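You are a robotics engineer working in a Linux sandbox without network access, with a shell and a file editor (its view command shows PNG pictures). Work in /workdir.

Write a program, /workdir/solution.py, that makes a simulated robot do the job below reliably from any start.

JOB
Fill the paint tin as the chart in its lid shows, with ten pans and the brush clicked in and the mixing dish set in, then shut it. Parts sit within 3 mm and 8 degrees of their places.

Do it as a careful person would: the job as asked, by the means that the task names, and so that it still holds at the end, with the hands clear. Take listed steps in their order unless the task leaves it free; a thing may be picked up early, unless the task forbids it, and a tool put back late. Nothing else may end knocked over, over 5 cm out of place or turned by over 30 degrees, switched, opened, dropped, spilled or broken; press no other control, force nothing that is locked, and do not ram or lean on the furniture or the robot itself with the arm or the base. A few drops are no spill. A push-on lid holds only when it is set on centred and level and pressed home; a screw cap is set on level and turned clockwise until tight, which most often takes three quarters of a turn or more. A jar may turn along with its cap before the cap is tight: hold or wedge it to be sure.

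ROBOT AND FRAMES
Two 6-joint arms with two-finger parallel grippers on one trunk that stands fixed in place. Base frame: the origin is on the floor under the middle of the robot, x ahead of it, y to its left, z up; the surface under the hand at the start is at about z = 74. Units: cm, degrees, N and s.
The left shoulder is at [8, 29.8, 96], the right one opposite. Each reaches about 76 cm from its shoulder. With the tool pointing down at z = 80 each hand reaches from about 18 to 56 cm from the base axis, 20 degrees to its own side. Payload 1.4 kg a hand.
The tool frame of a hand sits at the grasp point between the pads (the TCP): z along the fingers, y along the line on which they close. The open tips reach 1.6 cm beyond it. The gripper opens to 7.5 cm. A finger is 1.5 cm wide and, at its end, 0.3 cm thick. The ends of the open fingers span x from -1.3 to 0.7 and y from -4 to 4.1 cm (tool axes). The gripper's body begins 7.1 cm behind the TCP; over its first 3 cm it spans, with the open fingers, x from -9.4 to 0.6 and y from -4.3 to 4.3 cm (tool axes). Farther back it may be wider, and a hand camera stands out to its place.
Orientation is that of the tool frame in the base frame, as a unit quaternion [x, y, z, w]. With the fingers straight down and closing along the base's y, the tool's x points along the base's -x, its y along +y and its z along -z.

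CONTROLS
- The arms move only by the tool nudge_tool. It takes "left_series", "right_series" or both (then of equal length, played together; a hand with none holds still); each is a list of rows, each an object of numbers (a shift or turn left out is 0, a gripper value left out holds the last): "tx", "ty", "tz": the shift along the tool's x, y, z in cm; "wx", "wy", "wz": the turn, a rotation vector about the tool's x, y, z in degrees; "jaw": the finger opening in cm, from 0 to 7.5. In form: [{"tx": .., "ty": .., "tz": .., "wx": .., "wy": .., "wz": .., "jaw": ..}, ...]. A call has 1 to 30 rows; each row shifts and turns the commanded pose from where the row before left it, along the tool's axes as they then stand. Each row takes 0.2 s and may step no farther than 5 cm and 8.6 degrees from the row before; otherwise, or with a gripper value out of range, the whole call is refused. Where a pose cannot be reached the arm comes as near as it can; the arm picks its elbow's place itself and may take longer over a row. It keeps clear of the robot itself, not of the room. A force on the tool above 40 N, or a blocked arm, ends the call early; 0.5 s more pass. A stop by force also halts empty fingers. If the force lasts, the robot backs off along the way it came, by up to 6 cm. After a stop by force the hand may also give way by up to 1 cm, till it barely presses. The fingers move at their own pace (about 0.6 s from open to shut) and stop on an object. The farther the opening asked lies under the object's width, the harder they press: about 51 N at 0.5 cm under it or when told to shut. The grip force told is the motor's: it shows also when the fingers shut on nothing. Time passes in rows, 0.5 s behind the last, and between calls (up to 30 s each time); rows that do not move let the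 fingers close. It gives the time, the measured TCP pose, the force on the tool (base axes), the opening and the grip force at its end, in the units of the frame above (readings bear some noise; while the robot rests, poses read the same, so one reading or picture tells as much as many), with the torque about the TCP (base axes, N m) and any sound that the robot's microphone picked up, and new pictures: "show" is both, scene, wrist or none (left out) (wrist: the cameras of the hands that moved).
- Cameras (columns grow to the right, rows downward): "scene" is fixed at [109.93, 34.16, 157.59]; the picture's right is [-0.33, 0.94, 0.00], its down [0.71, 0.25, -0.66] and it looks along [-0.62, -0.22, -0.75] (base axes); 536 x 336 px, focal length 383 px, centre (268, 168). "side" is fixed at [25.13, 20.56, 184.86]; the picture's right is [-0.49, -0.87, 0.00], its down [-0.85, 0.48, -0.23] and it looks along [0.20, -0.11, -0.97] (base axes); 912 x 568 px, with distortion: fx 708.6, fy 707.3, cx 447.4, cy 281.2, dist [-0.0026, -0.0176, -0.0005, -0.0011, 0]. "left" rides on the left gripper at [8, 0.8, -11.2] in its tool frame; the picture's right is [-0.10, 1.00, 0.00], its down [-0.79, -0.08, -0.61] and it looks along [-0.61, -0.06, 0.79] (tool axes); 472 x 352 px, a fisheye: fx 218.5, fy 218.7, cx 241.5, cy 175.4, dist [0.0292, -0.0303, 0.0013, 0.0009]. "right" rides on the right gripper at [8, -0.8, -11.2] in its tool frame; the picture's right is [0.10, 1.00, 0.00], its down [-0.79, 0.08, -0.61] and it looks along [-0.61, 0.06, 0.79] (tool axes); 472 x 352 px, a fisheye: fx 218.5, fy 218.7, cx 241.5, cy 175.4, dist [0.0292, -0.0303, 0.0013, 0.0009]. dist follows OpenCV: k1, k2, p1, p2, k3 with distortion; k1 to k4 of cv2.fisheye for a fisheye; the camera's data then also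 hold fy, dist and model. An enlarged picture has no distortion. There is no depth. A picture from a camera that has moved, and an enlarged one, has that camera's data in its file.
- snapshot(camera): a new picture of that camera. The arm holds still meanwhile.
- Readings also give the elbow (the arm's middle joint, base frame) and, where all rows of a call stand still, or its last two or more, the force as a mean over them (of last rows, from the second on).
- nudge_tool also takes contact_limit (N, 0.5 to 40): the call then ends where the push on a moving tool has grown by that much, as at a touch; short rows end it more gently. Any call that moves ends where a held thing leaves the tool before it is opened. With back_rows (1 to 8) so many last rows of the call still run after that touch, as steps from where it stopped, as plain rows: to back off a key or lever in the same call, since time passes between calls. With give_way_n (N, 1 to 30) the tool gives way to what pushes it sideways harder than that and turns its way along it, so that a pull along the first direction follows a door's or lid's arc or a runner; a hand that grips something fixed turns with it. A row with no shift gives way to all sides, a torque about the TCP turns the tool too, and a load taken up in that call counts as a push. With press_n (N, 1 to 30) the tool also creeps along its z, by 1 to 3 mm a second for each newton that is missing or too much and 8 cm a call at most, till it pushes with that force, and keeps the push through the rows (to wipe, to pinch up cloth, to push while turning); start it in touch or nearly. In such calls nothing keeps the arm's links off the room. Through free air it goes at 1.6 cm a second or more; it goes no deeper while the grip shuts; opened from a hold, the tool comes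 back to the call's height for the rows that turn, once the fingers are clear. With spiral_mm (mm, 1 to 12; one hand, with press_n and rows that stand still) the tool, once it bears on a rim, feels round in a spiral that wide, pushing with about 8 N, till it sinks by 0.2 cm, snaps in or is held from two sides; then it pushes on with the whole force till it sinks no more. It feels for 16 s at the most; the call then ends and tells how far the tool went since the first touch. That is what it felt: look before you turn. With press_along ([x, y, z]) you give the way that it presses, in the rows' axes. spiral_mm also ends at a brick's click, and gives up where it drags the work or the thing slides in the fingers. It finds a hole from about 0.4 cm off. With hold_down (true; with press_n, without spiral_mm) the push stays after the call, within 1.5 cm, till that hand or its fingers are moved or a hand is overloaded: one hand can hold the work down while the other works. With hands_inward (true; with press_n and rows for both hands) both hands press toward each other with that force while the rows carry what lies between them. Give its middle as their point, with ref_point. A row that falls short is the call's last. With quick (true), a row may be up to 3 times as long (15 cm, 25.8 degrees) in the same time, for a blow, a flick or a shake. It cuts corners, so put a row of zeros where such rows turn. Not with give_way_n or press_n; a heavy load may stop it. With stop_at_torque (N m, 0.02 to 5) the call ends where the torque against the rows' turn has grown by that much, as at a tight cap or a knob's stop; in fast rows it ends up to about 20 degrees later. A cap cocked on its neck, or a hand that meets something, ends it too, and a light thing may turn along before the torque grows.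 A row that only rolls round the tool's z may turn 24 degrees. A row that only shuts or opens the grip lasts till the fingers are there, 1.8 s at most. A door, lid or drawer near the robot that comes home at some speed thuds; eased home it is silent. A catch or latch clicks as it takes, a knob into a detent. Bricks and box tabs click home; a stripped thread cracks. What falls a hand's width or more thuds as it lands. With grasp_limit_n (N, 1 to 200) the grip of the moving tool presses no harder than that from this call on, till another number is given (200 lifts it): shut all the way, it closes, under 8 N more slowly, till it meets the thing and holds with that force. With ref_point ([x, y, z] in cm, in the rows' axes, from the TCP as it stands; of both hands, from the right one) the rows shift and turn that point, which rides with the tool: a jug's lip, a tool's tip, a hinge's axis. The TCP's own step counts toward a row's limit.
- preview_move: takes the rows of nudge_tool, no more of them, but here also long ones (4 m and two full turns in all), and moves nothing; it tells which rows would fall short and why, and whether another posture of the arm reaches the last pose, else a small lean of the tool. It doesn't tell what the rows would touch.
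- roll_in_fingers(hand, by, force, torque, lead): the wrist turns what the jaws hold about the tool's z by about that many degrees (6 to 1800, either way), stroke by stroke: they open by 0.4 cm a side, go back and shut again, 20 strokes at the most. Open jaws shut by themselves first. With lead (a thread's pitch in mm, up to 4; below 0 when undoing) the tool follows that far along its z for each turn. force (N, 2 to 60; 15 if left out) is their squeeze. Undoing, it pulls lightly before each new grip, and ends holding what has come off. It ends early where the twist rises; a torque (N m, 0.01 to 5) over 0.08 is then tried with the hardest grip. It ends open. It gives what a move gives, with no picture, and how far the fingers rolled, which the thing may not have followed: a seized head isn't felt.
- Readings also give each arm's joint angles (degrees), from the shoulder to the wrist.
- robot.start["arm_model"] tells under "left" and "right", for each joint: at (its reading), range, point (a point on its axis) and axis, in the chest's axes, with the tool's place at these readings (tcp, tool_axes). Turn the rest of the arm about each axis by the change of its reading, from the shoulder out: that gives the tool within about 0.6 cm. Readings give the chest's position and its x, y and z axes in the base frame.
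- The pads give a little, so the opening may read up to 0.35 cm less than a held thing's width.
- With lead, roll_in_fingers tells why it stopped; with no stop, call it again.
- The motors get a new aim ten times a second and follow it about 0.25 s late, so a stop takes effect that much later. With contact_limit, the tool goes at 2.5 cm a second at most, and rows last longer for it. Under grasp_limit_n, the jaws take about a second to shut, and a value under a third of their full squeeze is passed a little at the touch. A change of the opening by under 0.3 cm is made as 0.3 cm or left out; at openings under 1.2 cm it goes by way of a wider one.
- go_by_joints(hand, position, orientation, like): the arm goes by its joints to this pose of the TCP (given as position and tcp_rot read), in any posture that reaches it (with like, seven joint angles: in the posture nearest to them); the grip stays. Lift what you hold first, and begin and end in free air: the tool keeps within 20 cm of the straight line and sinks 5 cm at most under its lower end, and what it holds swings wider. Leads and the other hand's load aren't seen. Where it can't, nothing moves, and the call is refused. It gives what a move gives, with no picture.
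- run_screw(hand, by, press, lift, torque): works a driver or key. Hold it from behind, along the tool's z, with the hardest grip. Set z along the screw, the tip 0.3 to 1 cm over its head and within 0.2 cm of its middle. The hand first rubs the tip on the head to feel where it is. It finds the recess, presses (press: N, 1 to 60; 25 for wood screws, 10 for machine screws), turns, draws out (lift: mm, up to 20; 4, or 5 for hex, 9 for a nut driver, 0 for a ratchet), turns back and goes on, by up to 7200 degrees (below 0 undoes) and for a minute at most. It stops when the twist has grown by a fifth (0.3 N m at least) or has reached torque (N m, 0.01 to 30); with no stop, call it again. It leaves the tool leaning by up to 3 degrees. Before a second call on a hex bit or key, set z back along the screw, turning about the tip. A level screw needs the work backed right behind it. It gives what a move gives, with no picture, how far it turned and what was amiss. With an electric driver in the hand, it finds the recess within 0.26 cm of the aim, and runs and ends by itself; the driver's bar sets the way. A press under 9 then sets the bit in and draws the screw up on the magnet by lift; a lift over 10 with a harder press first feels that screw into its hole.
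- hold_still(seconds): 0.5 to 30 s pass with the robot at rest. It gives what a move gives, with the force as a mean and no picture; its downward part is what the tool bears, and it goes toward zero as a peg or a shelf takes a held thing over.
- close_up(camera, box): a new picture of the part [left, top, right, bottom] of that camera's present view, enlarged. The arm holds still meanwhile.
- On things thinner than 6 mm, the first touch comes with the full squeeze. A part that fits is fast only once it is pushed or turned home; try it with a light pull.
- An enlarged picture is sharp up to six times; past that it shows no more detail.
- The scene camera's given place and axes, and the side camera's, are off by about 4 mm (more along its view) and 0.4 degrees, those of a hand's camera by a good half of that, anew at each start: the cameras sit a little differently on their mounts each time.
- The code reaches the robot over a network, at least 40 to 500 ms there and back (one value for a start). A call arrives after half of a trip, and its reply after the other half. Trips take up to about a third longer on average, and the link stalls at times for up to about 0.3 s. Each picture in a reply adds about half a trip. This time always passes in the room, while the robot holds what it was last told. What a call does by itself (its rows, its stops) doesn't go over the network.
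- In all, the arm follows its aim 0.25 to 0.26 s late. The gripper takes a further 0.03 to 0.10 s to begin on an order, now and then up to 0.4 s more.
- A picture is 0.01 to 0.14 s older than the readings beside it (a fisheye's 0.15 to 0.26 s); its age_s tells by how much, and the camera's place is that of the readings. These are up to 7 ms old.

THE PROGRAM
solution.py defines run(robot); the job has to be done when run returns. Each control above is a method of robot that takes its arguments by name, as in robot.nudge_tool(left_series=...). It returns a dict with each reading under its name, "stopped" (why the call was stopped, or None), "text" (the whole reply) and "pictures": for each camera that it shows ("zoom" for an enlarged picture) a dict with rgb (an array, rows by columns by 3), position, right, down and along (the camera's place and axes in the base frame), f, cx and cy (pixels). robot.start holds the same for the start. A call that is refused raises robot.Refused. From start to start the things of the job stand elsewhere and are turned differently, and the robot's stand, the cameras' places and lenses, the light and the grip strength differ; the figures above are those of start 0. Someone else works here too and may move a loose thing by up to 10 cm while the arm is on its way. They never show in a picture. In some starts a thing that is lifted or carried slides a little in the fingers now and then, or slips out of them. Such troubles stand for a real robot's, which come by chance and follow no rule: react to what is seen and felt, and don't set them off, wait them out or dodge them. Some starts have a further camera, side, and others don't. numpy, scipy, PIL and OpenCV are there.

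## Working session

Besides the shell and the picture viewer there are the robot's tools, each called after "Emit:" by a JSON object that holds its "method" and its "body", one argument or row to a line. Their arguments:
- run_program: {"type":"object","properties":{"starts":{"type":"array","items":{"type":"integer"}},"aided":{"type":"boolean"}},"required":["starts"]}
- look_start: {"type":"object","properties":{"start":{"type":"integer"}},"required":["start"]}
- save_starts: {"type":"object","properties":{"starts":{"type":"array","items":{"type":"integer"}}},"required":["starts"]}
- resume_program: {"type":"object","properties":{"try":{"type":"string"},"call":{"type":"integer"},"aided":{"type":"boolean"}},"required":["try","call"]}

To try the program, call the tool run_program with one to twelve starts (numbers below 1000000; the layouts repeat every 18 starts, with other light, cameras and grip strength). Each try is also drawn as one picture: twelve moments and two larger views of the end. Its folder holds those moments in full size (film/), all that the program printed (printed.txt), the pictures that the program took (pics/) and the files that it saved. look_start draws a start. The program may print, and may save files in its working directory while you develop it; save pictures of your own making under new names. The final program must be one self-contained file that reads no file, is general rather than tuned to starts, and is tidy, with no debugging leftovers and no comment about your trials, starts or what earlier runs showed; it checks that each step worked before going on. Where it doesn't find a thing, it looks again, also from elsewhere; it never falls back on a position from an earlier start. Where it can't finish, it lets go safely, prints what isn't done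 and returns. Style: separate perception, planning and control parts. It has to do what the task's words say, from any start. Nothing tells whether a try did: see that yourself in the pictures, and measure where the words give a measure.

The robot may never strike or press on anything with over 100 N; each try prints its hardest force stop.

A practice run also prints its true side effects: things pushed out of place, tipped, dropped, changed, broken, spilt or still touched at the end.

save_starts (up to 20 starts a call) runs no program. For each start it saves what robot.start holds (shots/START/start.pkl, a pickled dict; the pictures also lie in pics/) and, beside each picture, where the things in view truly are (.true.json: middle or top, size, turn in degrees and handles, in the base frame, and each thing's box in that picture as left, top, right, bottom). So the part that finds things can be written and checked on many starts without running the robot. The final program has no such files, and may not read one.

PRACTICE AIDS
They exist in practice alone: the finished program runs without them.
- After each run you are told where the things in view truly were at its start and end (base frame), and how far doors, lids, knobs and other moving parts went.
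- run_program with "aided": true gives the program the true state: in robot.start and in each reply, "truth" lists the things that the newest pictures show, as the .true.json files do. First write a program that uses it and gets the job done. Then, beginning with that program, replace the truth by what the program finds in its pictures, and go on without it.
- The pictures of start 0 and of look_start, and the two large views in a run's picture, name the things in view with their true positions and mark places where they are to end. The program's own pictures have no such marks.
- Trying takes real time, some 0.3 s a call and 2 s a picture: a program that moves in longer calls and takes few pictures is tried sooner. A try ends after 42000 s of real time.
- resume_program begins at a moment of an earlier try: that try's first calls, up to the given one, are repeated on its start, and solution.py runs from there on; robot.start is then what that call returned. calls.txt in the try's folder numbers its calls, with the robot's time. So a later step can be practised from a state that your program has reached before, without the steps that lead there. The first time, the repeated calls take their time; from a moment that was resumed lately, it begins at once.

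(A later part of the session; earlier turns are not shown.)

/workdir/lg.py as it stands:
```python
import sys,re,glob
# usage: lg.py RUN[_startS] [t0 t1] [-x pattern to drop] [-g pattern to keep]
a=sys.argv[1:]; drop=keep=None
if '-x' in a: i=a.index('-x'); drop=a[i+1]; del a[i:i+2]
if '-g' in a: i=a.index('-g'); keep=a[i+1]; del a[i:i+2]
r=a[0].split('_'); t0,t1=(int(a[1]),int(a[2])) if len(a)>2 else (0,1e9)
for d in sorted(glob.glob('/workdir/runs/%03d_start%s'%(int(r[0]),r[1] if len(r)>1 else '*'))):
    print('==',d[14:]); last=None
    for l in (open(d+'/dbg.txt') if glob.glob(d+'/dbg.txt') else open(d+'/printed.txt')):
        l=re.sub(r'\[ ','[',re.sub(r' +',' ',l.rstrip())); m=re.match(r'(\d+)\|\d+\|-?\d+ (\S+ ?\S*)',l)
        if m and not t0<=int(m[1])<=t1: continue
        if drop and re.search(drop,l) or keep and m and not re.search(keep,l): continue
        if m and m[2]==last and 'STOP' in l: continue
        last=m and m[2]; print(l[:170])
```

```bash
cd /workdir && cat src/i_grasp.py src/g_scene.py
```

```text
# =============================================================================
# Planning: how to take a part, and where to put it down on the way
# =============================================================================

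HOVER = 5.0
TILTS = (-26, -18, -10, -3, 4, 11, 18, 25, 32, 38)
FAR_TILTS = (43, 48, 52)
DRAG_COST, DETOUR_COST = 6.0, 7.0
LEAFLET_SLOPE = 0.27

# Outer points of the gripper's body, its camera and the wrist, in the tool's frame.
HAND_POINTS = np.array([[x, y, -7.1] for x in (-9.4, 0.6) for y in (-4.3, 4.3)]
                       + [[10.4, y, -12.0] for y in (-2.5, 2.5)]
                       + [[12.5, 0.0, -16.6], [-9.0, -4.0, -17.0], [-9.0, 4.0, -17.0]])


def unlikeness(tool, tools):
    """About the angle, in radians, by which each of many poses is turned from a given one."""
    return np.sqrt(np.maximum(3.0 - np.sum(tool[:3, :3] * tools[..., :3, :3], axis=(-1, -2)), 0.0))


def beyond_fence(fence, tools):
    """How far the hand reaches into the space where the leaflet may stand."""
    if fence is None:
        return np.zeros(np.shape(tools)[:-2])
    points = carried(tools, HAND_POINTS)
    return np.maximum((points @ fence[0] - fence[1] - LEAFLET_SLOPE * (points[..., 2] - TABLE_Z)).max(-1), 0.0)


def finger_points(opening, ups=(0.0, 0.5, 1.0, 1.6)):
    return np.array([[x, side * (opening / 2 + y), TIP_Z - up] for up in ups for side in (-1, 1)
                     for x in (-0.6 - 0.75 * up, 0.6) for y in (0.0, 0.28 + 0.18 * up)])


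def grasp_tool(tilt, lean, opening, depth):
    """The tool round the origin, closing along y, with its lowest corner a depth below."""
    level = pose(hand_turn(0, tilt)) @ shift(0.1 - np.clip(tilt / 70, -0.5, 0.55), 0, -TIP_Z)
    lowest = apply(spin(x=lean) @ level, finger_points(opening, (0.0,)))[:, 2].min()
    return spin(x=lean) @ shift(z=-(depth + lowest) / np.cos(np.radians(lean))) @ level


class Grasp:
    """A way to take a part. tool is in the part's frame; lying has z up and y across the fingers."""

    def __init__(self, lying, width, depth, tilt, lean=0.0, twist=0.0, fits_seat=False):
        self.lying, self.width, self.tilt, self.lean, self.fits_seat = lying, width, tilt, lean, fits_seat
        twisted = np.radians(abs(twist))
        self.opening = width / np.cos(twisted) + 1.3 * np.tan(twisted) + (1.7 if width > 1.5 else 0.9)
        self.tool = lying @ spin(z=twist) @ grasp_tool(tilt, lean, self.opening, depth)
        self.cost = ((tilt - 6) / 24) ** 2 + (lean / 9) ** 2 + (twist / 20) ** 2

    def miss(self, part, tool):
        """How far a tool is from this grasp, as a share of what may be allowed."""
        error = (tool[:3, 3] - (part.pose @ self.tool)[:3, 3]) @ (part.pose @ self.lying)[:3, :3]
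        return float(np.max(np.abs(error) / [0.25, 0.45 if self.width > 1.5 else 0.2, 0.12]))


def grasps_of(part):
    """All the ways to take a part as it lies."""
    if part.name == "brush":
        return [Grasp(shift(y=-0.9) @ spin(z=yaw) @ shift(y=lean / 200), 0.9, 0.36, tilt, lean, fits_seat=True)
                for yaw in (-90, 90) for tilt in TILTS[1:-2] for lean in range(-32, 33, 4)]
    axis = int(np.argmax(np.abs(part.pose[2, :3])))
    up = np.eye(3)[axis] * np.sign(part.pose[2, axis])
    grasps = []
    for across, sign in itertools.product({0, 1, 2} - {axis}, (-1, 1)):
        closing, width = np.eye(3)[across] * sign, 2 * part.half[across]
        if width > 6.0:
            continue
        lying = pose(np.column_stack([np.cross(closing, up), closing, up]))
        if up[2] > 0 and across == (part.name != "dish"):
            grasps += [Grasp(lying, width, part.half[2] - 0.46, tilt, fits_seat=True) for tilt in TILTS]
        grasps += [Grasp(lying, width, 0.25 if axis == 2 else 0.0, tilt, lean, twist) for tilt in TILTS + FAR_TILTS
                   for lean in (-8, 0, 8) for twist in (-40, -20, 0, 20, 40)]
    return grasps


def pose_cost(kin, tools, fence=None):
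    """The cost of bringing the tool down to each of these poses."""
    return ((kin.strain(tools) + kin.strain(shift(z=HOVER) @ tools)) / 2
            + (beyond_fence(fence, tools) / 2.0) ** 2)


def take_costs(kin, scene, part, grasps):
    tools = part.pose @ np.array([grasp.tool for grasp in grasps])
    fingers = carried(tools, np.array([finger_points(grasp.opening) for grasp in grasps]))
    ground = part.corners[:, 2].min()
    costs = pose_cost(kin, tools, scene.fence) + [grasp.cost for grasp in grasps]
    costs += (np.maximum(ground + 0.05 - fingers[..., 2].min(-1), 0.0) / 0.07) ** 2
    costs += (np.maximum(ground + 2.5 - carried(tools, HAND_POINTS)[..., 2].min(-1), 0.0) / 0.5) ** 2
    for box in scene.obstacles(part):
        costs += (np.maximum(0.5 - box.distance(fingers).min(-1), 0.0) / 0.13) ** 2
    for failed in scene.failures:
        if part.apart(failed[:3, 3]) < 3.5:
            costs += np.maximum(2.5 - 4.0 * unlikeness(failed, tools), 0.0)
    return costs


def roll_of(tool):
    """How far a tool, given in the brush's frame, leans round the brush."""
    return np.degrees(np.arctan2(-tool[0, 2], -tool[2, 2]))


def in_fingers(part, tool):
    """The part in the tool's frame, once the fingers have closed on it."""
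    held = inverse(tool) @ part.pose
    held[1, 3] = 0.0
    return part.at(held @ spin(y=roll_of(inverse(held))) if part.name == "brush" else held)


def seat_choices(name, seat, tool):
    """The poses in the tin that count as seated for a part held by this tool (in its frame)."""
    if name == "brush":
        return [(seat @ spin(y=lean - roll_of(tool)), (lean / 7) ** 2) for lean in (0, -7, 7, -14, 14)]
    return [(seat, 0.0), (seat @ spin(z=180), 0.0)]


def plan_seat(kin, scene, name, tool):
    """The cost and the pose in the tin of the best way to seat a part held by this tool."""
    seats, costs = zip(*seat_choices(name, scene.seats[name], tool))
    costs = pose_cost(kin, scene.tin @ np.array(seats) @ tool) + costs
    return costs.min(), seats[int(costs.argmin())]


def seat_costs(kin, scene, name, grasps):
    """The cost of seating a part with each grasp; dearer for an arm that has missed this seat before."""
    costs = np.array([plan_seat(kin, scene, name, grasp.tool)[0] + ((grasp.tilt - 5) / 24) ** 2
                      if grasp.fits_seat and name in scene.seats else np.inf for grasp in grasps])
    return costs + np.maximum(DRAG_COST - costs, 0.0) * (1.0 - 0.4 ** scene.misses[kin, name])


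def seating_grasps(name):
    return [grasp for grasp in grasps_of(Part(name, shift())) if grasp.fits_seat and not grasp.lean]


def seating_cost(kins, scene, name):
    """How hard a part's seat is to reach for the arm that reaches it best."""
    return min(seat_costs(kin, scene, name, seating_grasps(name)).min() for kin in kins)


def filling_cost(kins, scene):
    """How hard the empty seats are to reach, where the tin stands."""
    return 4.0 * max(seating_cost(kins, scene, name) for name in scene.seats if name not in scene.seated)


def righting_tilts(grasp):
    """The tilts at which a toppled pan, taken by this grasp, falls toward upright when set down."""
    paint = grasp.lying[2, :3]
    if paint[2] < -0.5:
        return [tilt for tilt in TILTS + FAR_TILTS[:2] if abs(tilt - grasp.tilt) >= 70]
    return [tilt for tilt in TILTS if (tilt - grasp.tilt) * paint[0] >= 44]


def plan_grasp(kin, scene, part, near=None):
    """The cost of the best grasp of a part, the grasp, and whether it leads straight to the seat.

    Of grasps that are about as good, one turned like the tool pose near is chosen.
    """
    grasps = grasps_of(part)
    if not part.upright:
        grasps = [grasp for grasp in grasps if righting_tilts(grasp)] or grasps
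    onward = seat_costs(kin, scene, part.name, grasps)
    costs = take_costs(kin, scene, part, grasps) + np.minimum(onward, DETOUR_COST)
    if near is not None:
        costs += unlikeness(near, part.pose @ np.array([grasp.tool for grasp in grasps]))
    best = int(np.argmin(costs))
    return costs[best], grasps[best], bool(onward[best] < DETOUR_COST)


def righting_holds(grasp):
    """The tool's possible poses, in the frame of a pan lying flat, when it puts a toppled pan down."""
    if not righting_tilts(grasp):
        return [inverse(grasp.lying) @ grasp.tool]
    across = spin(z=90 * (grasp.width < 2.5))
    return [across @ grasp_tool(tilt, 0, grasp.width, -0.3) for tilt in righting_tilts(grasp)]


def free_places(scene):
    """Places among the parts that nothing known is near."""
    normal, far = scene.fence
    along = np.cross(UP, normal)
    middle = scene.tin[:3, 3] @ along
    places = np.array([normal * (far - back) + along * (middle + side) + LYING_Z * UP
                       for back in np.arange(6.0, 36.0, 2.5) for side in np.arange(-30.0, 30.1, 2.5)])
    clear = np.array([not scene.on_tin(place, 5.5) for place in places])
    for part in scene.loose:
        clear &= part.distance(places) > (4.0 if part.name == "blank" else 5.0)
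    return places[clear]


def plan_set_downs(kin, kins, scene, name, holds):
    """Tool poses, best first, that put a part down where one of the arms can take it to its seat.

    holds lists the tool's possible poses in the frame of the part lying upright.
    """
    places = free_places(scene)
    lies = np.array([pose(turn([0, 0, yaw]), place) for place in places for yaw in range(0, 360, 15)])
    grasps = seating_grasps(name)
    onward = np.full(len(lies), 30.0)
    for other in kins:
        for grasp, cost in zip(grasps, seat_costs(other, scene, name, grasps)):
            if cost < DETOUR_COST:
                onward = np.minimum(onward, cost + grasp.cost + pose_cost(other, lies @ grasp.tool, scene.fence))
    back = scene.fence[1] - lies[:, :3, 3] @ scene.fence[0]
    onward += ((back - 16.0) / 10.0) ** 2 + np.linalg.norm((lies - scene.tin)[:, :2, 3], axis=1) / 40.0
    costs = np.array([onward + pose_cost(kin, lies @ hold, scene.fence) for hold in holds])
    plans = []
    while len(plans) < 8 and np.isfinite(costs).any():
        hold, lie = np.unravel_index(np.argmin(costs), costs.shape)
        plans.append((lies[lie], holds[hold]))
        costs[:, np.linalg.norm((lies - lies[lie])[:, :2, 3], axis=1) < 3.0] = np.inf
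    return plans


def within_reach(kin, scene, part):
    """The part; or, if it seems to lie just beyond reach, the part drawn a little nearer."""
    if part.apart(kin.shoulder) < 60.0 or np.isfinite(plan_grasp(kin, scene, part)[0]):
        return part
    return part.at(pose(position=3.0 * unit((kin.shoulder - part.position) * [1, 1, 0])) @ part.pose)
# =============================================================================
# Perception: what is known of the table
# =============================================================================


class Scene:
    """The tin, the loose parts and the parts already in the tin, as last seen."""

    def __init__(self):
        self.tin, self.raised, self.chart = None, 0.0, None
        self.loose, self.seated, self.clicked = [], set(), set()
        self.ground, self.fence, self.rest = None, None, None
        self.failures, self.lost_at = [], {}
        self.searches, self.misses = collections.Counter(), collections.Counter()

    @property
    def seats(self):
        """Each part's pose in the tin, in the order of the leaflet: two rows, dish, brush."""
        seats = {}
        for row in (range(5), range(5, 10)):
            for i in sorted(row, key=lambda i: length(apply(self.tin, [*CELLS[i], 0])[:2])):
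                seats[self.chart[i]] = shift(*CELLS[i], TIN_FLOOR + PAN_HALF[2])
        return {**seats, "dish": DISH_SEAT, "brush": BRUSH_SEAT}

    def with_tin(self, tin):
        other = copy.copy(self)
        other.tin = tin
        return other

    def get(self, name):
        return max((part for part in self.loose if part.name == name), key=lambda part: part.share, default=None)

    def stand_in(self, name, within=np.inf):
        """The toppled pan, its paint not in sight, that is most likely the one of this name; or None.

        With within, it has to lie so near to where that pan was lost.
        """
        def away(part):
            return part.apart(self.lost_at[name]) if name in self.lost_at else 100.0

        blanks = [part for part in self.loose if part.name == "blank" and name in self.chart and away(part) < within
                  and part.position @ self.fence[0] < self.fence[1] + 5.0 and self.ground.distance(part.position) < 12]
        return max(blanks, key=lambda part: part.share + 0.5 * (abs(part.pose[2, 2]) < 0.6) - away(part) / 20.0,
                   default=None)

    def missing(self):
        return [name for name in self.seats if name not in self.seated and self.get(name) is None]

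    def forget(self, part):
        self.loose = [other for other in self.loose if other.name != part.name or other.apart(part.position) > 3.0]

    def seat(self, name):
        self.seated.add(name)
        self.loose = [part for part in self.loose if part.name != name or not self.on_tin(part.position, 1.0)]

    def in_seat(self, part):
        return part.name in self.seats and part.apart((self.tin @ self.seats[part.name])[:3, 3]) < 0.6

    def on_tin(self, place, margin):
        x, y, _ = apply(inverse(self.tin), place)
        return abs(x) < TIN_HALF[0] + margin and abs(y - TIN_HALF[1]) < 2 * TIN_HALF[1] + margin

    def is_elsewhere(self, name, place):
        """Whether the pan of this name is plainly known to be somewhere else."""
        return name in self.seated or any(part.name == name and part.alias is None and part.apart(place) > 5.0
                                          for part in self.loose)

    def absorb(self, parts, tin_too=False):
        """Take in newly seen parts; those on the tin only if asked. A doubtful pan gets the name that is free."""
        for part in sorted(parts, key=lambda part: part.alias is not None):
            if self.on_tin(part.position, 0.0) and not (tin_too and self.is_stray(part)):
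                continue
            if (part.alias and self.is_elsewhere(part.name, part.position)
                    and not self.is_elsewhere(part.alias, part.position)):
                dbg('ALIAS', part.name, part.alias, part.position)
                part.name, part.alias = part.alias, part.name
            if part.position[0] < 3.0 or self.ground is not None and self.ground.distance(part.position) > 30.0:
                continue
            if part.name == "blank" and any(other.name != "blank" and other.distance(part.position) < 1.5
                                            for other in self.loose):
                continue
            self.loose = [other for other in self.loose if other.apart(part.position) >
                          (5.0 if other.name == part.name != "blank" else 1.5 + (other.name == "blank"))]
            self.loose.append(part)

    def is_stray(self, part):
        """Whether what is seen on the tin is a loose part, and neither a seated one nor a patch of the chart."""
        if (part.name in (*self.seated, "blank")
                or any(part.apart(other.position) < 0.8 for other in self.seated_parts())):
            return False
        if apply(inverse(self.tin), part.position)[1] < TIN_HALF[1]:
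            return True
        on_patch = any(name == part.name and part.apart(apply(self.tin, [x, LID_Y + y, CHART_Z])) < 1.0
                       for (x, y), name in zip(CELLS, self.chart))
        return part.share > (0.9 if on_patch else 0.75)

    def seated_parts(self):
        return [Part(name, self.tin @ seat) for name, seat in self.seats.items() if name in self.seated]

    def obstacles(self, part):
        """Boxes that the fingers have to keep clear of when they take a part.

        Round a brush that lies between the rows of pans they just fit, if they come straight down.
        """
        in_tin = inverse(self.tin) @ part.pose
        if part.name == "brush" and abs(in_tin[0, 1]) > 0.99 and part.apart(apply(self.tin, BRUSH_SEAT[:3, 3])) < 2.5:
            return []
        boxes = [other for other in self.loose if other.name != "blank" and other.apart(part.position) > 1.0]
        for middle in (0.0, LID_Y):
            for a, b, _ in rectangle_sides([0, middle, TIN_RIM / 2], *(TIN_HALF - 0.15), 0.0):
                half = np.abs(b - a) / 2 + [0.15, 0.15, TIN_RIM / 2]
                boxes.append(Part("wall", self.tin @ pose(position=(a + b) / 2), half=half))
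        return [box for box in boxes + self.seated_parts() if box.distance(part.position) < 8.0]

    def set_fence(self):
        """Take the strip in which the parts lie as known ground; the leaflet stands beyond it."""
        points = np.concatenate([part.corners for part in self.loose if part.name in self.seats])[:, :2]
        middle, (a, b), angle = cv2.minAreaRect(points.astype(np.float32))
        self.ground = Part("ground", shift(*middle, LYING_Z) @ spin(z=angle), half=np.array([a / 2, b / 2, 5.0]))
        normal = turn([0, 0, angle + 90 * (a > b)])[:, 0]
        normal *= np.sign(normal[:2] @ middle)
        self.fence = normal, float(np.max(points @ normal[:2])) + 1.5
```

```bash
cd /workdir && cat src/n_hand.py src/w_run.py; cat src/x5.py | tail -20
```

```text
# =============================================================================
# Control: an arm with its camera and fingers
# =============================================================================

FULL_GRIP = 200


class Hand(Arm):
    """An arm that also takes pictures, each placed where the arm's readings put its camera."""

    def __init__(self, robot, side):
        super().__init__(robot, side)
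        self.lens = View(robot.start["pictures"][side])
        self.given_mount = self.mount = inverse(self.tool) @ self.lens.pose
        self.outward = 1.0 if side == "left" else -1.0
        self.partner, self.parked = None, False

    def station(self, azimuth, radius, height, tilt):
        """A pose in the air in front of the shoulder; the azimuth counts away from the other arm."""
        azimuth *= self.outward
        place = self.kin.shoulder + radius * turn([0, 0, azimuth])[:, 0]
        return pose(hand_turn(azimuth, tilt), [*place[:2], height])

    def park(self, fence=None):
        if not self.parked:
            self.parked = self.travel(self.station(38, 24, 100, 0), fence)

    def go(self, target, fence=None, **options):
        """Travel to a pose, once the other arm is out of the way."""
        self.partner.park(fence)
        self.parked = False
        return self.travel(target, fence, **options)

    @property
    def holding(self):
        return self.jaw > 0.5 and self.squeeze > 3.0

    def let_go(self, room):
        """Stop pushing, open the fingers by so much and draw them up."""
        self.relax()
        self.grip(min(self.jaw + room, 7.5))
        self.sink(-1.2)
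        self.rise(HOVER - 1.2)

    def free(self):
        """Put down what the fingers still hold, and lift them clear."""
        if not self.parked:
            if self.holding:
                self.feel_down(30.0)
            self.let_go(1.4)
            self.grip(7.5, grasp_limit_n=FULL_GRIP)

    def _view(self, reply, camera):
        """A picture's pose shows how far the arm has crept; at rest it is tied to the readings anew."""
        self._listen(reply)
        view = View(reply["pictures"][camera])
        if self.rested:
            self.given_mount = inverse(self.tool) @ view.pose
        self.tool = view.pose @ inverse(self.given_mount)
        view.pose = self.tool @ self.mount
        cover_hand(view, self.tool, self.jaw, 0.12)
        cover_box(view, self.kin.plate * [1, -1, 1] - [PLATE_DEPTH, 0, PLATE_THICKNESS], self.kin.plate)
        dbg('view', view)
        return view

    def look(self):
        return self._view(self.robot.snapshot(camera=self.side), self.side)

    def zoom(self, point, half):
        """An enlarged picture of what lies within half (cm) of a point."""
        lens = self.lens
        lens.pose = self.tool @ self.mount
        reach = np.clip(half * lens.focal[0] / length(point - lens.position), 8, lens.size.min() / 2 - 1)
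        middle = np.clip(lens.project(point), reach, lens.size - reach)
        box = [int(round(v)) for v in (*(middle - reach), *(middle + reach))]
        return self._view(self.robot.close_up(camera=self.side, box=box), "zoom")

    def calibrate(self):
        """Find the camera's place on the hand from a picture of the fingers."""
        for azimuth, height in ((15, 96), (0, 90), (30, 92), (-15, 94)):
            self.go(self.station(azimuth, 26, height, 0), jaw=3.4)
            self.look()
            self.mount = self.given_mount
            view = self.zoom(apply(self.tool, [0, 0, 0.5]), 3.6)
            fit = fit_fingers(view, self.tool, self.jaw)
            dbg('fingers', fit.share, step_between(self.tool, fit.pose)[:3])
            if fit.share > 0.68:
                self.mount = inverse(fit.pose) @ view.pose
                return


def make_hands(robot):
    left, right = Hand(robot, "left"), Hand(robot, "right")
    left.partner, right.partner = right, left
    right.park()
    return left, right


def nearest_hand(hands, place):
    return min(hands, key=lambda hand: length(place - hand.kin.shoulder))
# =============================================================================
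# The job
# =============================================================================


def search_round_tin(hands, scene, name):
    look_round_tin(hands, scene)
    if scene.get(name) is None:
        search_near(nearest_hand(hands, scene.tin[:3, 3]), scene, name, scene.tin[:3, 3])


def look_closer(hands, scene, name):
    """Read the paint of the loose pans from close by, the spare ones first, until one has this name."""
    pans = [part for part in scene.loose if part.name in PAINTS and name in scene.chart]
    names = [part.name for part in pans] + list(scene.seated)
    for part in sorted(pans, key=lambda part: part.name in scene.chart and names.count(part.name) == 1):
        hand = best_hand(hands, scene, part)
        if hover_over(hand, scene, part) is None and scene.get(name) is None:
            search_near(hand, scene, part.name, part.position)
        if scene.get(name) is not None:
            break


def find_part(hands, scene, name, or_stand_in=False):
    """The part of this name, sought ever more widely if it is not known; or None."""
    while scene.get(name) is None:
        made = scene.searches[name]
        exhausted = made == 2 + len(SURVEYS)
        stand_in = scene.stand_in(name, np.inf if exhausted else 12.0) if or_stand_in else None
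        if stand_in is not None or exhausted:
            return stand_in
        scene.searches[name] += 1
        dbg('SEARCH', name, made)
        if made < 2:
            (search_round_tin, look_closer)[made](hands, scene, name)
        else:
            survey_parts(hands, scene, SURVEYS[made - 2], lambda: scene.get(name) is not None)
    return scene.get(name)


def fill_seat(hands, scene, name):
    """Keep at one part until it is in its seat, or is nowhere to be found."""
    kins = [hand.kin for hand in hands]
    for _ in range(10):
        part = None if name in scene.seated else find_part(hands, scene, name, True)
        if part is None:
            return
        dbg('PART', name, _, part.name, part.position)
        if seating_cost(kins, scene, name) > DRAG_COST:
            move_tin(hands, scene, lambda scene: filling_cost(kins, scene))
        place_part(hands, scene, part, name)


def check_seats(hands, scene):
    """Look over the filled tin. Parts that turn up elsewhere lose their seats; gives those seen nowhere."""
    doubtful = sorted(scene.seated)
    for hand in glances(hands, scene):
        if see_tin(hand, scene):
            doubtful = [name for name in doubtful if see_seated(hand, scene, name) is None]
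        dbg('CHECK', doubtful)
        if not doubtful:
            break
    unseen = []
    for name in doubtful:
        scene.seated.remove(name)
        part = find_part(hands, scene, name)
        if part is None or scene.in_seat(part):
            scene.seat(name)
            unseen += [name] * (part is None)
    return unseen


def check_clicks(hands, scene):
    """While clicks are missing, press on the parts in turn, the doubtful ones first. False if some still are."""
    names = [name for name in scene.seats if name != "dish"]
    for name in sorted(names, key=lambda name: name in scene.clicked):
        dbg('CLICKS', [hand.latches for hand in hands])
        if sum(hand.latches for hand in hands) >= len(names):
            break
        click_in(hands, scene, name)
    return sum(hand.latches for hand in hands) >= len(names)


def guarded(step, hands, *arguments):
    """Run a step. If a move is refused or a measurement breaks down, let go and give None."""
    try:
        return step(hands, *arguments)
    except Exception as trouble:
        dbg('TROUBLE', traceback.format_exc())
        print(f"The step {step.__name__} was broken off: {trouble}")
        for hand in hands:
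            hand.free()
        return None


def take_stock(hands, scene):
    """Find the tin, its chart and the parts. False if there is nothing to work on."""
    for hand in reversed(hands):
        hand.calibrate()
    if not survey_tin(hands, scene):
        return False
    for survey in SURVEYS:
        survey_parts(hands, scene, survey, lambda: not scene.missing())
        if len(scene.missing()) <= 2:
            break
    if len(scene.missing()) == len(scene.seats):
        return False
    scene.set_fence()
    dbg('MISSING', scene.missing(), scene.fence)
    return True


def do_job(hands, scene):
    """Gives a list of what is not done."""
    if not any(guarded(take_stock, hands, scene) for _ in range(2)):
        return ["the open tin and its parts were not found"]
    for _ in range(3):
        for name in scene.seats:
            guarded(fill_seat, hands, scene, name)
        unseen = guarded(check_seats, hands, scene) or []
        undone = [f"{name} is not in its place" for name in scene.seats if name not in scene.seated]
        dbg('FILLED', undone, unseen)
        if not undone:
            break
    else:
        return undone + ["the lid is left open"]
    if not guarded(check_clicks, hands, scene):
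        undone.append("not every part was heard to click in")
    if not any(guarded(shut_lid, hands, scene) for _ in range(2)):
        undone.append("the lid was not heard and seen to shut")
    return undone + [f"{name} was put in, but was not seen there in the end" for name in unseen]


def run(robot):
    hands, scene = make_hands(robot), Scene()
    undone = do_job(hands, scene)
    for hand in hands:
        hand.park(scene.fence)
    print("Not done: " + "; ".join(undone) + "." if undone else "The tin is filled and shut.")

def LIDNOW(hand):
    r=SPY.r.nudge_tool(**{hand.side+'_series':[{}]},show='scene'); T={t['name']:t for t in r.get('truth',[])}
    return round(180-T.get('paint tin lid',{}).get('now',999),1),[T.get('paint tin',{}).get(k) for k in('centre','yaw','tilt')]

def TRUE(hand,scene,held):
    r=SPY.r.nudge_tool(**{hand.side+'_series':[{}]},show='both'); T={**SPY.truth,**{t['name']:t for t in r.get('truth',[])}}
    t=T['paint tin']; m=pose(turn([0,0,t['yaw']]),np.array(t['centre'])-[0,0,.6])
    b=[v for k,v in T.items() if held.name in k.split()[:1]+[{'pocket':'brush','mixing':'dish'}.get(k.split()[0])] and 'rest' not in k][0]
    e=inverse(scene.tin)@hand.tool@held.pose
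    return 'true',apply(inverse(m),b['centre']),wrap(b['yaw']-t['yaw'],180),b['tilt'],t['tilt'],'est',e[:3,3],round(wrap(heading(e[:3,1 if held.name=='brush' else 0]),180),1),round(np.degrees(e[2,1]),1),'held',held.position

Arm.force=property(lambda s:np.array(s.reply[s.side+"_contact_force"]))

_hos=hover_over_seat; FORCED=[0]
def hover_over_seat(hand,scene,held):
    seat=_hos(hand,scene,held)
    if held.name=='brush' and seat is not None and not FORCED[0]:
        FORCED[0]=1; off=(0.85,-0.85,0.6,-1.1)[CALLS[0]%4]; dbg('FORCED',off); return shift(x=off)@seat
    return seat
```

```bash
cd /workdir && cat src/m_arm.py src/p_survey.py
```

```text
# =============================================================================
# Control: one arm
# =============================================================================

ROW_SHIFT, ROW_TURN, CALL_ROWS = 4.5, 8.0, 30

# Per joint: how far friction keeps it from its aim (degrees) and its stiffness (N cm a degree).
PLAY = np.array([0.4, 1.15, 0.65, 0.8, 0.8, 0.6])
STIFFNESS = np.array([140.0, 140.0, 140.0, 17.5, 17.5, 17.5])
SHOULDER = np.eye(6)[1]


def line_between(a, b, shift_step, turn_step=ROW_TURN):
    """Poses from a (left out) to b, on a straight line."""
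    run, swing = b[:3, 3] - a[:3, 3], turn_vector(a[:3, :3].T @ b[:3, :3])
    count = max(1, int(np.ceil(max(length(run) / shift_step, length(swing) / turn_step))))
    return [pose(a[:3, :3] @ turn(swing * t), a[:3, 3] + run * t)
            for t in np.arange(1, count + 1) / count]


class Arm:
    """Moves one arm through absolute poses and keeps its newest readings.

    clicked tells whether something has clicked in, and not popped out again, since that flag was last cleared;
    latches counts all the clicks heard in its calls, less the pops;
    rested tells whether it had time to come to rest before its newest readings.
    """

    def __init__(self, robot, side):
        self.robot, self.side = robot, side
        self.kin = Kinematics(robot.start, side)
        self.clicked, self.latches, self.rested = False, 0, True
        self._note(robot.start)
        self.command = self.tool.copy()
        self.lag, self.landings = np.zeros(6), 0

    def _note(self, reply):
        side = self.side
        self.reply = reply
        self.tool = pose(Rotation.from_quat(reply[side + "_tcp_rot"]).as_matrix(), reply[side + "_position"])
        self.jaw, self.squeeze = reply[side + "_grip_width"], reply[side + "_gripper_force"]
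        self._listen(reply)

    def _listen(self, reply):
        heard = " ".join(re.findall(r"^heard.*", reply.get("text", ""), re.MULTILINE))
        for sound in re.findall(r"snap|click|pop", heard):
            self.clicked = sound != "pop"
            self.latches += 1 if self.clicked else -1

    @property
    def joints(self):
        return self.kin.solve(self.tool)

    def play(self, poses, jaw=None, **options):
        """Command the poses, a row each. False if the robot stopped early."""
        rows, last, self.rested = [], self.command, False
        for target in poses:
            for m in line_between(last, target, ROW_SHIFT):
                row = dict(zip(("tx", "ty", "tz", "wx", "wy", "wz"), map(float, step_between(last, m))))
                rows.append(row if jaw is None else {**row, "jaw": float(jaw)})
                last = m
        for first in range(0, len(rows), CALL_ROWS):
            series = {self.side + "_series": rows[first:first + CALL_ROWS]}
            self._note(self.robot.nudge_tool(**series, **options))
            if self.reply["stopped"] or "out of reach" in self.reply["text"]:
                self.command = self.tool.copy()
                return False
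        self.command = last
        return True

    def play_joints(self, path, **options):
        path = np.clip(path, self.kin.low + 0.5, self.kin.high - 0.5)
        return self.play([self.kin.forward(joints) for joints in path], **options)

    def glide(self, target, step=3.5, **options):
        return self.play(line_between(self.command, target, step) + [target], **options)

    def grip(self, jaw, **options):
        return self.play([self.command], jaw=jaw, **options)

    def route(self, target, fence):
        """Poses through free air to a target: by the joints, at evenly changing height, round fence and plate."""
        ends = np.array([self.command, target])
        start, end = self.kin.solve(ends)
        count = int(np.ceil(max(length(ends[1, :3, 3] - ends[0, :3, 3]) / 3.2, np.abs(end - start).max() / 6.5, 1)))
        path = []
        for t in np.arange(1, count) / count:
            tool = self.kin.forward(start + t * (end - start))
            tool[2, 3] = ends[:, 2, 3] @ [1 - t, t]
            if fence is not None:
                excess = beyond_fence(fence, tool) - beyond_fence(fence, ends).max()
                tool[:3, 3] -= fence[0] * np.clip(excess, 0.0, 10.0 * np.sin(np.pi * t))
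            tool = self.kin.drawn_in(tool, min(EASY_BEND, start[2] + t * (end - start)[2]))
            outward = unit((tool[:3, 3] - self.kin.shoulder) * [1, 1, 0])
            wanted = min(3.5, self.kin.clearance(ends).min() + 8.0 * np.sin(np.pi * t))
            options = np.array([pose(position=outward * away) @ tool for away in np.arange(0.0, 15.0, 0.5)])
            path.append(options[np.argmax(self.kin.clearance(options) >= wanted)])
        return path + [target] * 2

    def travel(self, target, fence=None, **options):
        """Go through free air to a pose; after a stop, go on from a little higher and nearer."""
        for _ in range(3):
            arrived = self.play(self.route(target, fence), **options)
            if arrived or not self.reply["stopped"]:
                break
            inward = unit((self.kin.shoulder - self.tool[:3, 3]) * [1, 1, 0])
            self.glide(pose(position=2.0 * (UP + inward)) @ self.tool, step=1.0)
        self.resync()
        return arrived

    def resync(self):
        """Name the commanded pose outright, so that the rows' rounding does not add up."""
        try:
            self._note(self.robot.go_by_joints(
                hand=self.side, position=self.command[:3, 3].tolist(),
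                orientation=Rotation.from_matrix(self.command[:3, :3]).as_quat().tolist(),
                like=np.insert(self.kin.solve(self.command), 2, 0.0).tolist()))
            stopped = self.reply["stopped"]
        except self.robot.Refused:
            stopped = True
        if stopped:
            self.command = self.tool.copy()
        self.landings, self.rested = min(self.landings, 1), True

    def land(self, target, rise, **options):
        """Come down onto a pose so that each joint arrives from one side, its friction made up for."""
        if not self.kin.reaches(target):
            return False
        goal = self.kin.solve(target)
        jacobian = self.kin.jacobian(goal)
        way = np.array([1.0, -1.0, -1.0, 1.0, -np.sign(jacobian[:, 0] @ jacobian[:, 4]) or 1.0, 1.0])
        lead = way * (2 * PLAY + [0.5, 1, 1, 1.5, 1.2, 1.5])
        lead[1] = rise / jacobian[2, 1] - 2 * PLAY[1]
        end = goal - way * PLAY + self.lag
        haste = np.array([3, 1, 3, 1.5, 3, 3])
        path = [end + lead * [0, 1, 0, 0, 0, 0]] * 2 + [end + lead] * 3
        path += [end + lead * np.clip(1 - t * haste, 0, 1) for t in (1 / 3, 2 / 3, 1, 1)]
        arrived = self.play_joints(path, **options)
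        miss = self.joints - goal
        if arrived and np.abs(miss).max() < 2.5:
            self.landings += 1
            self.lag = np.clip(self.lag - miss / min(self.landings, 5), -2.0, 2.0)
        return arrived

    def swung(self, joints, drop):
        """The joints after the shoulder alone has lowered the tool by so much."""
        joints = np.array(joints)
        joints[1] += drop / -self.kin.jacobian(joints)[2, 1]
        return joints

    def aim(self, target, height, **options):
        """Hover at a height from which the shoulder alone would lower the tool to a pose."""
        return self.land(self.kin.forward(self.swung(self.kin.solve(target), -height)), 1.2, **options)

    def sunk_to(self, target):
        """Where the tool would be if the shoulder alone lowered it to the height of a pose."""
        joints = self.joints
        for _ in range(2):
            joints = self.swung(joints, (self.kin.forward(joints) - target)[2, 3])
        return self.kin.forward(joints)

    def sink(self, drop, pace=0.5):
        """Lower the tool, or raise it, by the shoulder alone, while friction holds the other joints."""
        end = self.swung(self.joints, drop) + self.lag + SHOULDER * PLAY * np.sign(drop)
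        run = SHOULDER * (self.kin.solve(self.command) - end)
        return self.play_joints([end + run * t for t in np.linspace(1, 0, int(abs(drop) / pace) + 3)[1:]] + [end])

    def feel_down(self, most):
        """Lower the tool until it rests on something; the farther out, the longer the steps have to be."""
        top, step = self.tool[2, 3], max(1.0, -1.5 * self.kin.jacobian(self.joints)[2, 1])
        while top - self.tool[2, 3] < most:
            height = self.tool[2, 3]
            if not self.sink(step) or height - self.tool[2, 3] < 0.35:
                return True
        return False

    def press(self, direction, point, force):
        """Push with a point that is in touch, bending each joint by its share.

        The push eases off within the call: the robot drops a command that is left far beyond the tool.
        """
        joints = self.joints
        give = np.degrees(self.kin.jacobian(joints, point).T @ direction) / STIFFNESS
        forces = [force - 3, force - 1] + [force] * 4 + [force / 2]
        return self.play_joints([joints + self.lag + SHOULDER * PLAY + give * force for force in forces])

    def relax(self):
        """Stop pushing, without moving."""
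        return self.play_joints([self.joints + self.lag] * 2)

    def rise(self, height):
        """Lift the tool straight up from where it is."""
        start, goal = self.kin.forward(self.joints + self.lag), self.tool[2, 3] + height
        path = self.kin.solve([shift(z=z) @ start for z in np.linspace(0, height, int(height / 1.3) + 2)[1:]])
        if not self.play_joints(np.vstack([path, path[-1]]) - SHOULDER * PLAY) or self.tool[2, 3] < goal - 2.0:
            dbg('RISE', goal - self.tool[2, 3])
            self.command = self.tool.copy()
            self.glide(shift(z=height) @ self.tool)
            self.resync()

    def follow(self, poses, **options):
        """Go along a smooth path, each joint aimed ahead by as much as friction holds it back."""
        path = self.kin.solve([self.tool] + list(poses))
        ahead = PLAY * np.tanh(np.gradient(path, axis=0) / 0.15)
        return self.play_joints((path + ahead + self.lag)[1:], **options)
# =============================================================================
# Control: looking for things
# =============================================================================

# Hand (0 left, 1 right), azimuth and tilt of the poses from which the table is surveyed.
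STATIONS = [(0, 10, 17), (0, -25, 17), (1, -25, 17), (1, 10, 17), (0, 45, 17), (0, 80, 17), (0, 75, -8),
            (0, 25, -8), (0, -25, -8), (1, -55, 17), (1, -25, -8), (1, 25, -8), (1, 50, 17), (1, 80, 4)]

# Ever finer surveys: the least strength of a spot, how often it may be looked at, the number of stations.
SURVEYS = [(5.0, 1, 5), (2.3, 2, len(STATIONS)), (1.6, 2, len(STATIONS))]


def visit_stations(hands, scene):
    """Go to each station in turn, and give the hand that is there."""
    for index, azimuth, tilt in STATIONS:
        hand = hands[index]
        hand.go(hand.station(azimuth, *((34, 103) if tilt > 0 else (26, 97)), tilt), scene.fence, jaw=7.5)
        yield hand


def sight_tin(hand, scene):
    """Look for the open tin anywhere before the hand. Gives the view and the tin's fit or None."""
    view = hand.look()
    ahead = view.position + 17.0 * unit(view.pose[:3, 2] * [1, 1, 0])
    rough = search_tin(view, shift(*(ahead[:2] - [0, 5.9]), TABLE_Z + 0.8), 24.0, np.arange(0, 360, 8), 0.5)
    view = hand.zoom(apply(rough, [0, 5.9, 0]), 16.0)
    fit = find_tin(view, rough, 8.0, scene.chart)
    dbg('tin', fit and (fit.share, fit.count, fit.pose[:3, 3], read_chart(view, fit)))
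    return view, fit if fit is not None and abs(fit.pose[2, 3] - TABLE_Z) < 6.0 else None


def survey_tin(hands, scene):
    """Find the open tin; if its chart is not known, read it until two views agree."""
    charts = []
    for first in visit_stations(hands, scene):
        for hand in itertools.chain([first], glances(hands, scene)):
            view, fit = sight_tin(hand, scene)
            if fit is None:
                break
            scene.tin, scene.raised = fit.pose, fit.extra[0]
            charts.append(read_chart(view, fit))
            scene.chart = scene.chart or (charts[-1] if charts[-1] in charts[:-1] else None)
            if scene.chart:
                return True
    return False


def see_tin(hand, scene, held=None):
    """Measure the tin anew from where the hand is. False if it is not in sight."""
    view = hand.look()
    if held is not None:
        cover_solid(view, apply(hand.tool, held.corners), 0.15)
    for part in scene.seated_parts():
        cover_solid(view, part.corners, 0.15)
    fit = track_tin(view, scene.tin, scene.raised, scene.chart)
    dbg('see tin', fit and (fit.share, fit.count, step_between(scene.tin, fit.pose), fit.extra))
    if fit is not None:
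        scene.tin, scene.raised = fit.pose, fit.extra[0]
    return fit is not None


def examine(hand, scene, done, least, wanted, tin_too=False):
    """Look closely at the spots in view, the plainest first, until done() holds."""
    checked = []
    for place, strength in find_spots(hand.look()):
        if done() or strength < least or len(checked) >= 14:
            break
        if (wanted(place) and (tin_too or not scene.on_tin(place, 1.0))
                and all(length(place - other) > 3.5 for other in checked)):
            checked.append(place)
            view = hand.zoom(place, 7.5)
            parts = [part.grounded(view.position) for part in find_parts(view, place)]
            dbg('spot', place, strength, [(part.name, part.share) for part in parts])
            scene.absorb(parts, tin_too)
    return checked


def survey_parts(hands, scene, survey, done):
    """Search the table from station after station, until done() holds."""
    least, tries, stations = survey
    checked = []

    def wanted(place):
        in_reach = min(length((place - hand.kin.shoulder)[:2]) for hand in hands) < 73.0 and place[0] > 5.0
        return (in_reach and length((place - hand.tool[:3, 3])[:2]) < 42.0
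                and all(part.distance(place) > 2.0 for part in scene.loose if part.name != "blank")
                and sum(length(place - other) < 2.5 for other in checked) < tries)

    for hand in itertools.islice(visit_stations(hands, scene), stations):
        checked += examine(hand, scene, done, least, wanted)
        if done():
            break


def look_out(hand, place):
    """A pose from which the hand's camera overlooks the surroundings of a place."""
    offset = (place - hand.kin.shoulder)[:2]
    azimuth = heading(offset) * hand.outward
    radius = np.clip(length(offset) - 6.0, 22.0, 48.0)
    return hand.station(azimuth, radius, 93.0, np.interp(radius, (22.0, 48.0), (-5.0, 20.0)))


def search_near(hand, scene, name, place):
    """Look for a part round the place where it was lost, also on the tin."""
    for side in (0.0, 12.0, -12.0):
        hand.go(look_out(hand, place + side * unit(np.cross(UP, place - hand.kin.shoulder))), scene.fence, jaw=7.5)
        if length((place - scene.tin[:3, 3])[:2]) < 28.0:
            see_tin(hand, scene)
        for tin_too in (False, True):
            examine(hand, scene, lambda: scene.get(name) is not None, 2.0,
                    lambda spot: length((spot - place)[:2]) < 16.0 and scene.on_tin(spot, 1.0) == tin_too, tin_too)
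        if scene.get(name) is not None:
            return True
    return False


def glances(hands, scene):
    """Overlook the tin from straight ahead, then from either side; gives the hand each time."""
    middle = apply(scene.tin, [0, 3.0, 0])
    hand = nearest_hand(hands, middle)
    for side in (0.0, 10.0, -10.0):
        place = middle + side * unit(np.cross(UP, middle - hand.kin.shoulder))
        hand.go(shift(z=2.0) @ look_out(hand, place), scene.fence, jaw=7.5)
        yield hand


def look_round_tin(hands, scene):
    """Measure the tin anew, and take in what lies near it. False if it is nowhere to be found."""
    middle = apply(scene.tin, [0, 5.9, 0])
    hand = nearest_hand(hands, middle)
    hand.go(look_out(hand, middle), scene.fence, jaw=7.5)
    if not see_tin(hand, scene):
        return survey_tin(hands, scene)
    examine(hand, scene, lambda: False, 3.5, lambda spot: scene.on_tin(spot, 12.0)
            and all(part.distance(spot) > 2.0 for part in scene.loose))
    return True
```

```bash
cd /workdir && for s in 108 110; do python3 lg.py 59_$s -g 'PART brush|plan |astride|gripped|pull|FORCED|DONE brush|seated brush|heard|STOP' | awk '/FORCED/{f=1} f' | cut -c1-130 | head -60; done
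```

```text
1245|721|242 FORCED -0.85
1278|741|251 pull 1.63 1.56
1309|759|258 pull 1.40 1.36
1356|786|267 seated brush (0.98 [0.01 -0.93 0.09 -1.22 0. -0.45])
1356|786|267 DONE brush False False
1356|786|267 PART brush 2 brush [42.26 12. 76.17]
1361|790|269 plan 0.03 4 0 0.90 True
1373|797|272 astride (0.88 [0.23 -0.12 0.45] 0.16 [-2.2 1. 5.5])
1384|804|274 astride (0.87 [0.19 -0.11 0.44] 0.06 [-4.5 1.7 7. ])
1395|811|276 astride (0.85 [0.21 -0.12 0.46] 0.07 [-3.3 1.6 5.9])
1406|818|278 astride (0.88 [0.33 -0.08 0.44] 0.48 [-5.6 2.4 5.1])
1420|826|280 astride (0.89 [0.36 0.07 0.46] 1.05 [-3.8 1.9 5.1])
1427|830|280 PART brush 3 brush [41.77 11.37 75.86]
1435|834|282 plan 0.06 4 0 0.90 True
1450|842|285 astride (0.74 [0.26 -0.23 0.79] 0.45 [-3.9 1.6 5.4])
1464|850|287 astride (0.78 [0.28 -0.39 0.87] 0.93 [-4.1 1.8 6.9])
1480|859|289 astride (0.76 [0.43 0.01 0.8 ] 0.76 [-2.7 1.1 7.2])
1491|866|291 astride (0.80 [0.2 -0.18 0.75] 0.49 [-2.3 1. 6.8])
1502|873|293 astride (0.78 [0.27 -0.23 0.83] 0.42 [-4.6 2.2 6. ])
1509|877|293 PART brush 4 brush [41.38 11.64 76.1 ]
1512|881|295 plan 2.10 18 0 0.90 True
1535|893|300 astride (0.76 [0.37 -0.27 0.78] 0.33 [-2.9 2.3 7.3])
1549|902|303 astride (0.76 [0.45 -0.19 0.81] 0.36 [-5.3 1.6 6.4])
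1557|906|303 PART brush 5 brush [41.28 11.75 75.78]
1565|910|305 plan 2.29 -3 0 0.90 True
1581|918|308 astride (0.93 [0.29 -0.11 0.41] 0.46 [-4.3 2.5 5.4])
1592|925|310 astride (0.90 [0.15 -0.12 0.4 ] 0.05 [-2.4 1.7 5.1])
1606|933|312 astride (0.91 [0.06 -0.31 0.43] 0.85 [-4.7 2.5 5.3])
1617|940|314 astride (0.92 [0.08 -0.11 0.42] 0.40 [-4.8 2.7 6.4])
1628|947|316 astride (0.93 [0.22 -0.01 0.4 ] 0.51 [-3.4 2.2 5.8])
1635|951|316 PART brush 6 brush [41.72 11.38 75.86]
1643|955|318 plan 3.00 -10 0 0.90 True
1667|967|322 astride (0.92 [0.47 -0.18 0.78] 0.56 [-3.9 1.1 5.2])
1684|976|324 astride (0.90 [0.47 -0.3 0.77] 0.96 [-4. 1.5 6.5])
1695|983|326 astride (0.89 [0.32 -0.14 0.82] 0.24 [-2.9 1.4 5.5])
1706|990|328 astride (0.86 [0.35 -0.18 0.77] 0.15 [-2. 1.3 5.9])
1714|994|328 PART brush 7 brush [41.38 11.5 76.32]
1722|998|330 plan 2.99 25 0 0.90 True
1739|1006|333 astride (0.66 [0.44 -0.09 0.46] 0.94 [-4.1 1.9 5.8])
1750|1013|335 astride (0.70 [0.01 -0.09 0.51] 0.92 [-3.3 1. 5. ])
1762|1020|337 astride (0.67 [0.28 -0.22 0.5 ] 0.57 [-4.7 0.8 5.4])
1773|1027|339 astride (0.75 [0.22 0.03 0.58] 0.59 [-4.2 2.6 5.5])
1784|1034|341 astride (0.72 [0.07 -0.22 0.5 ] 0.74 [-4.4 2. 4.6])
1792|1038|341 PART brush 8 brush [41.77 11.1 75.94]
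1796|1042|343 plan 4.32 -18 0 0.90 True
1812|1050|346 astride (0.95 [0.15 -0.31 0.39] 0.55 [-2.1 1.2 6.8])
1822|1056|346 gripped 0.84 6.50
1825|1059|348 pull 1.59 1.42
1861|1083|356 seated brush (0.95 [-0.02 -0.05 0.08 1.53 -0. -0.04])
1886|1095|359 heard: snap
1889|1097|359 DONE brush True True
1892|1104|364 seated brush (0.93 [-0.01 -0.04 0.06 1.43 -0. 1.21])
1993|1156|382 heard: click
825|606|187 FORCED 0.60
856|628|194 seated brush (0.85 [0.11 0.87 0.08 -0.45 -0. -0.18])
856|628|194 DONE brush False False
856|628|194 PART brush 1 brush [41.43 6.68 76.27]
858|632|196 plan 0.09 4 0 0.90 True
870|640|199 astride (0.75 [0.44 -0.21 1.2 ] 0.35 [-3.7 2. 5.8])
879|647|201 astride (0.74 [0.43 -0.38 1.17] 0.51 [-5.6 3.1 5.5])
887|654|203 astride (0.75 [0.52 -0.46 1.2 ] 0.87 [-3.3 2.2 6.9])
896|661|205 astride (0.79 [0.3 -0.54 1.2 ] 1.29 [-5.4 3.6 6.3])
904|668|207 astride (0.79 [0.35 -0.32 1.22] 0.48 [-4.8 3.8 5.9])
910|672|207 PART brush 2 brush [42.55 6.44 75.42]
913|676|209 plan 2.04 18 0 0.90 True
928|685|212 astride (0.69 [0.49 -0.43 1.42] 0.36 [-4.9 3. 6.3])
937|692|214 astride (0.68 [0.54 -0.53 1.41] 0.83 [-3.6 3.1 8.8])
949|700|216 astride (0.68 [0.37 -0.46 1.49] 0.74 [-5. 3.5 7.7])
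959|707|218 astride (0.66 [0.68 -0.39 1.35] 0.69 [-6. 3.6 7.8])
968|714|220 astride (0.69 [0.73 -0.32 1.33] 0.92 [-5.3 3.5 8.5])
974|718|220 PART brush 3 brush [43.41 6.43 74.89]
978|722|222 plan 2.79 -10 0 0.90 True
989|730|225 astride (0.81 [0.37 -0.35 0.9 ] 0.80 [-3.8 3.8 5.3])
1001|739|228 astride (0.80 [0.44 -0.25 0.94] 0.32 [-5.8 3.7 5.4])
1009|746|230 astride (0.76 [0.36 -0.22 0.93] 0.12 [-4.2 2.1 4.9])
1018|753|232 astride (0.81 [0.3 -0.2 0.82] 0.12 [-3.8 2.9 4.9])
1024|757|232 PART brush 4 brush [42.32 6.67 75.87]
1027|761|234 plan 4.43 25 0 0.90 True
1041|770|238 astride (0.63 [0.55 -0.32 1.51] 0.37 [-4.5 3.4 7. ])
1051|777|240 astride (0.64 [0.44 -0.44 1.52] 0.47 [-5. 3.4 9.1])
1060|784|242 astride (0.63 [0.63 -0.31 1.54] 0.46 [-4.6 2.8 8.3])
1070|791|244 astride (0.63 [1.8 -0.52 0.8 ] 6.06 [-4.7 4.4 8.2])
1076|795|244 PART brush 5 brush [43.55 6.38 74.88]
1080|799|246 plan 5.24 -10 -4 0.90 True
1089|806|249 astride (0.77 [0.5 -0.13 0.71] 0.89 [-6.1 2.9 4.9])
1098|813|251 astride (0.79 [0.31 -0.32 0.76] 0.81 [-4.8 3.3 5.2])
1106|820|253 astride (0.78 [0.2 -0.34 0.81] 0.88 [-5. 3.1 4.8])
1115|827|255 astride (0.76 [0.21 -0.3 0.74] 0.75 [-6.3 3.1 4.4])
1124|834|257 astride (0.77 [0.21 -0.36 0.81] 0.97 [-5.2 3.4 5.5])
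1130|838|257 PART brush 6 brush [42.45 6.5 75.83]
1133|842|259 plan 6.80 25 4 0.90 True
1144|849|262 astride (0.60 [0.47 -0.41 1.42] 0.16 [-4.1 4.2 7.4])
1165|862|266 PART brush 7 brush [43.62 6.47 75. ]
1168|866|268 plan 7.58 -10 4 0.90 True
1178|873|271 astride (0.83 [0.42 -0.24 0.87] 0.35 [-4.4 3.5 4.2])
1186|880|273 astride (0.79 [0.38 -0.23 0.91] 0.14 [-0.1 0.7 5.1])
1195|887|275 astride (0.82 [0.25 -0.15 0.86] 0.31 [-4.3 3.3 4. ])
1204|894|277 astride (0.79 [0.29 -0.21 0.87] 0.18 [-7.3 4. 4.9])
1212|901|279 astride (0.80 [0.39 -0.17 0.86] 0.26 [-6.8 2.9 4. ])
1218|905|279 PART brush 8 brush [42.4 6.48 75.81]
1222|909|281 plan 8.55 25 -8 0.90 True
1237|920|286 astride (0.68 [-1.42 -0.05 1.24] 7.61 [-4.5 3.3 7. ])
1247|927|288 astride (0.61 [0.56 -0.6 1.59] 1.08 [-5.7 3.8 7.1])
1256|933|289 PART brush 9 brush [43.55 6.26 74.91]
1259|937|291 plan 9.31 -10 -12 0.90 True
1268|944|294 astride (0.85 [0.1 -0.12 0.45] 0.30 [-4.6 2.6 6. ])
1284|955|297 astride (0.83 [0.16 -0.11 0.36] 0.24 [-4.6 2.5 3.8])
1292|961|297 gripped 0.86 7.40
1293|964|299 pull 1.21 1.05
1322|988|309 pull 1.16 1.14
1340|1005|318 pull 0.80 0.74
1363|1024|325 seated brush (0.97 [-0.06 -0.05 0.07 0.62 -0. 0.4 ])
1381|1036|328 heard: snap
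```

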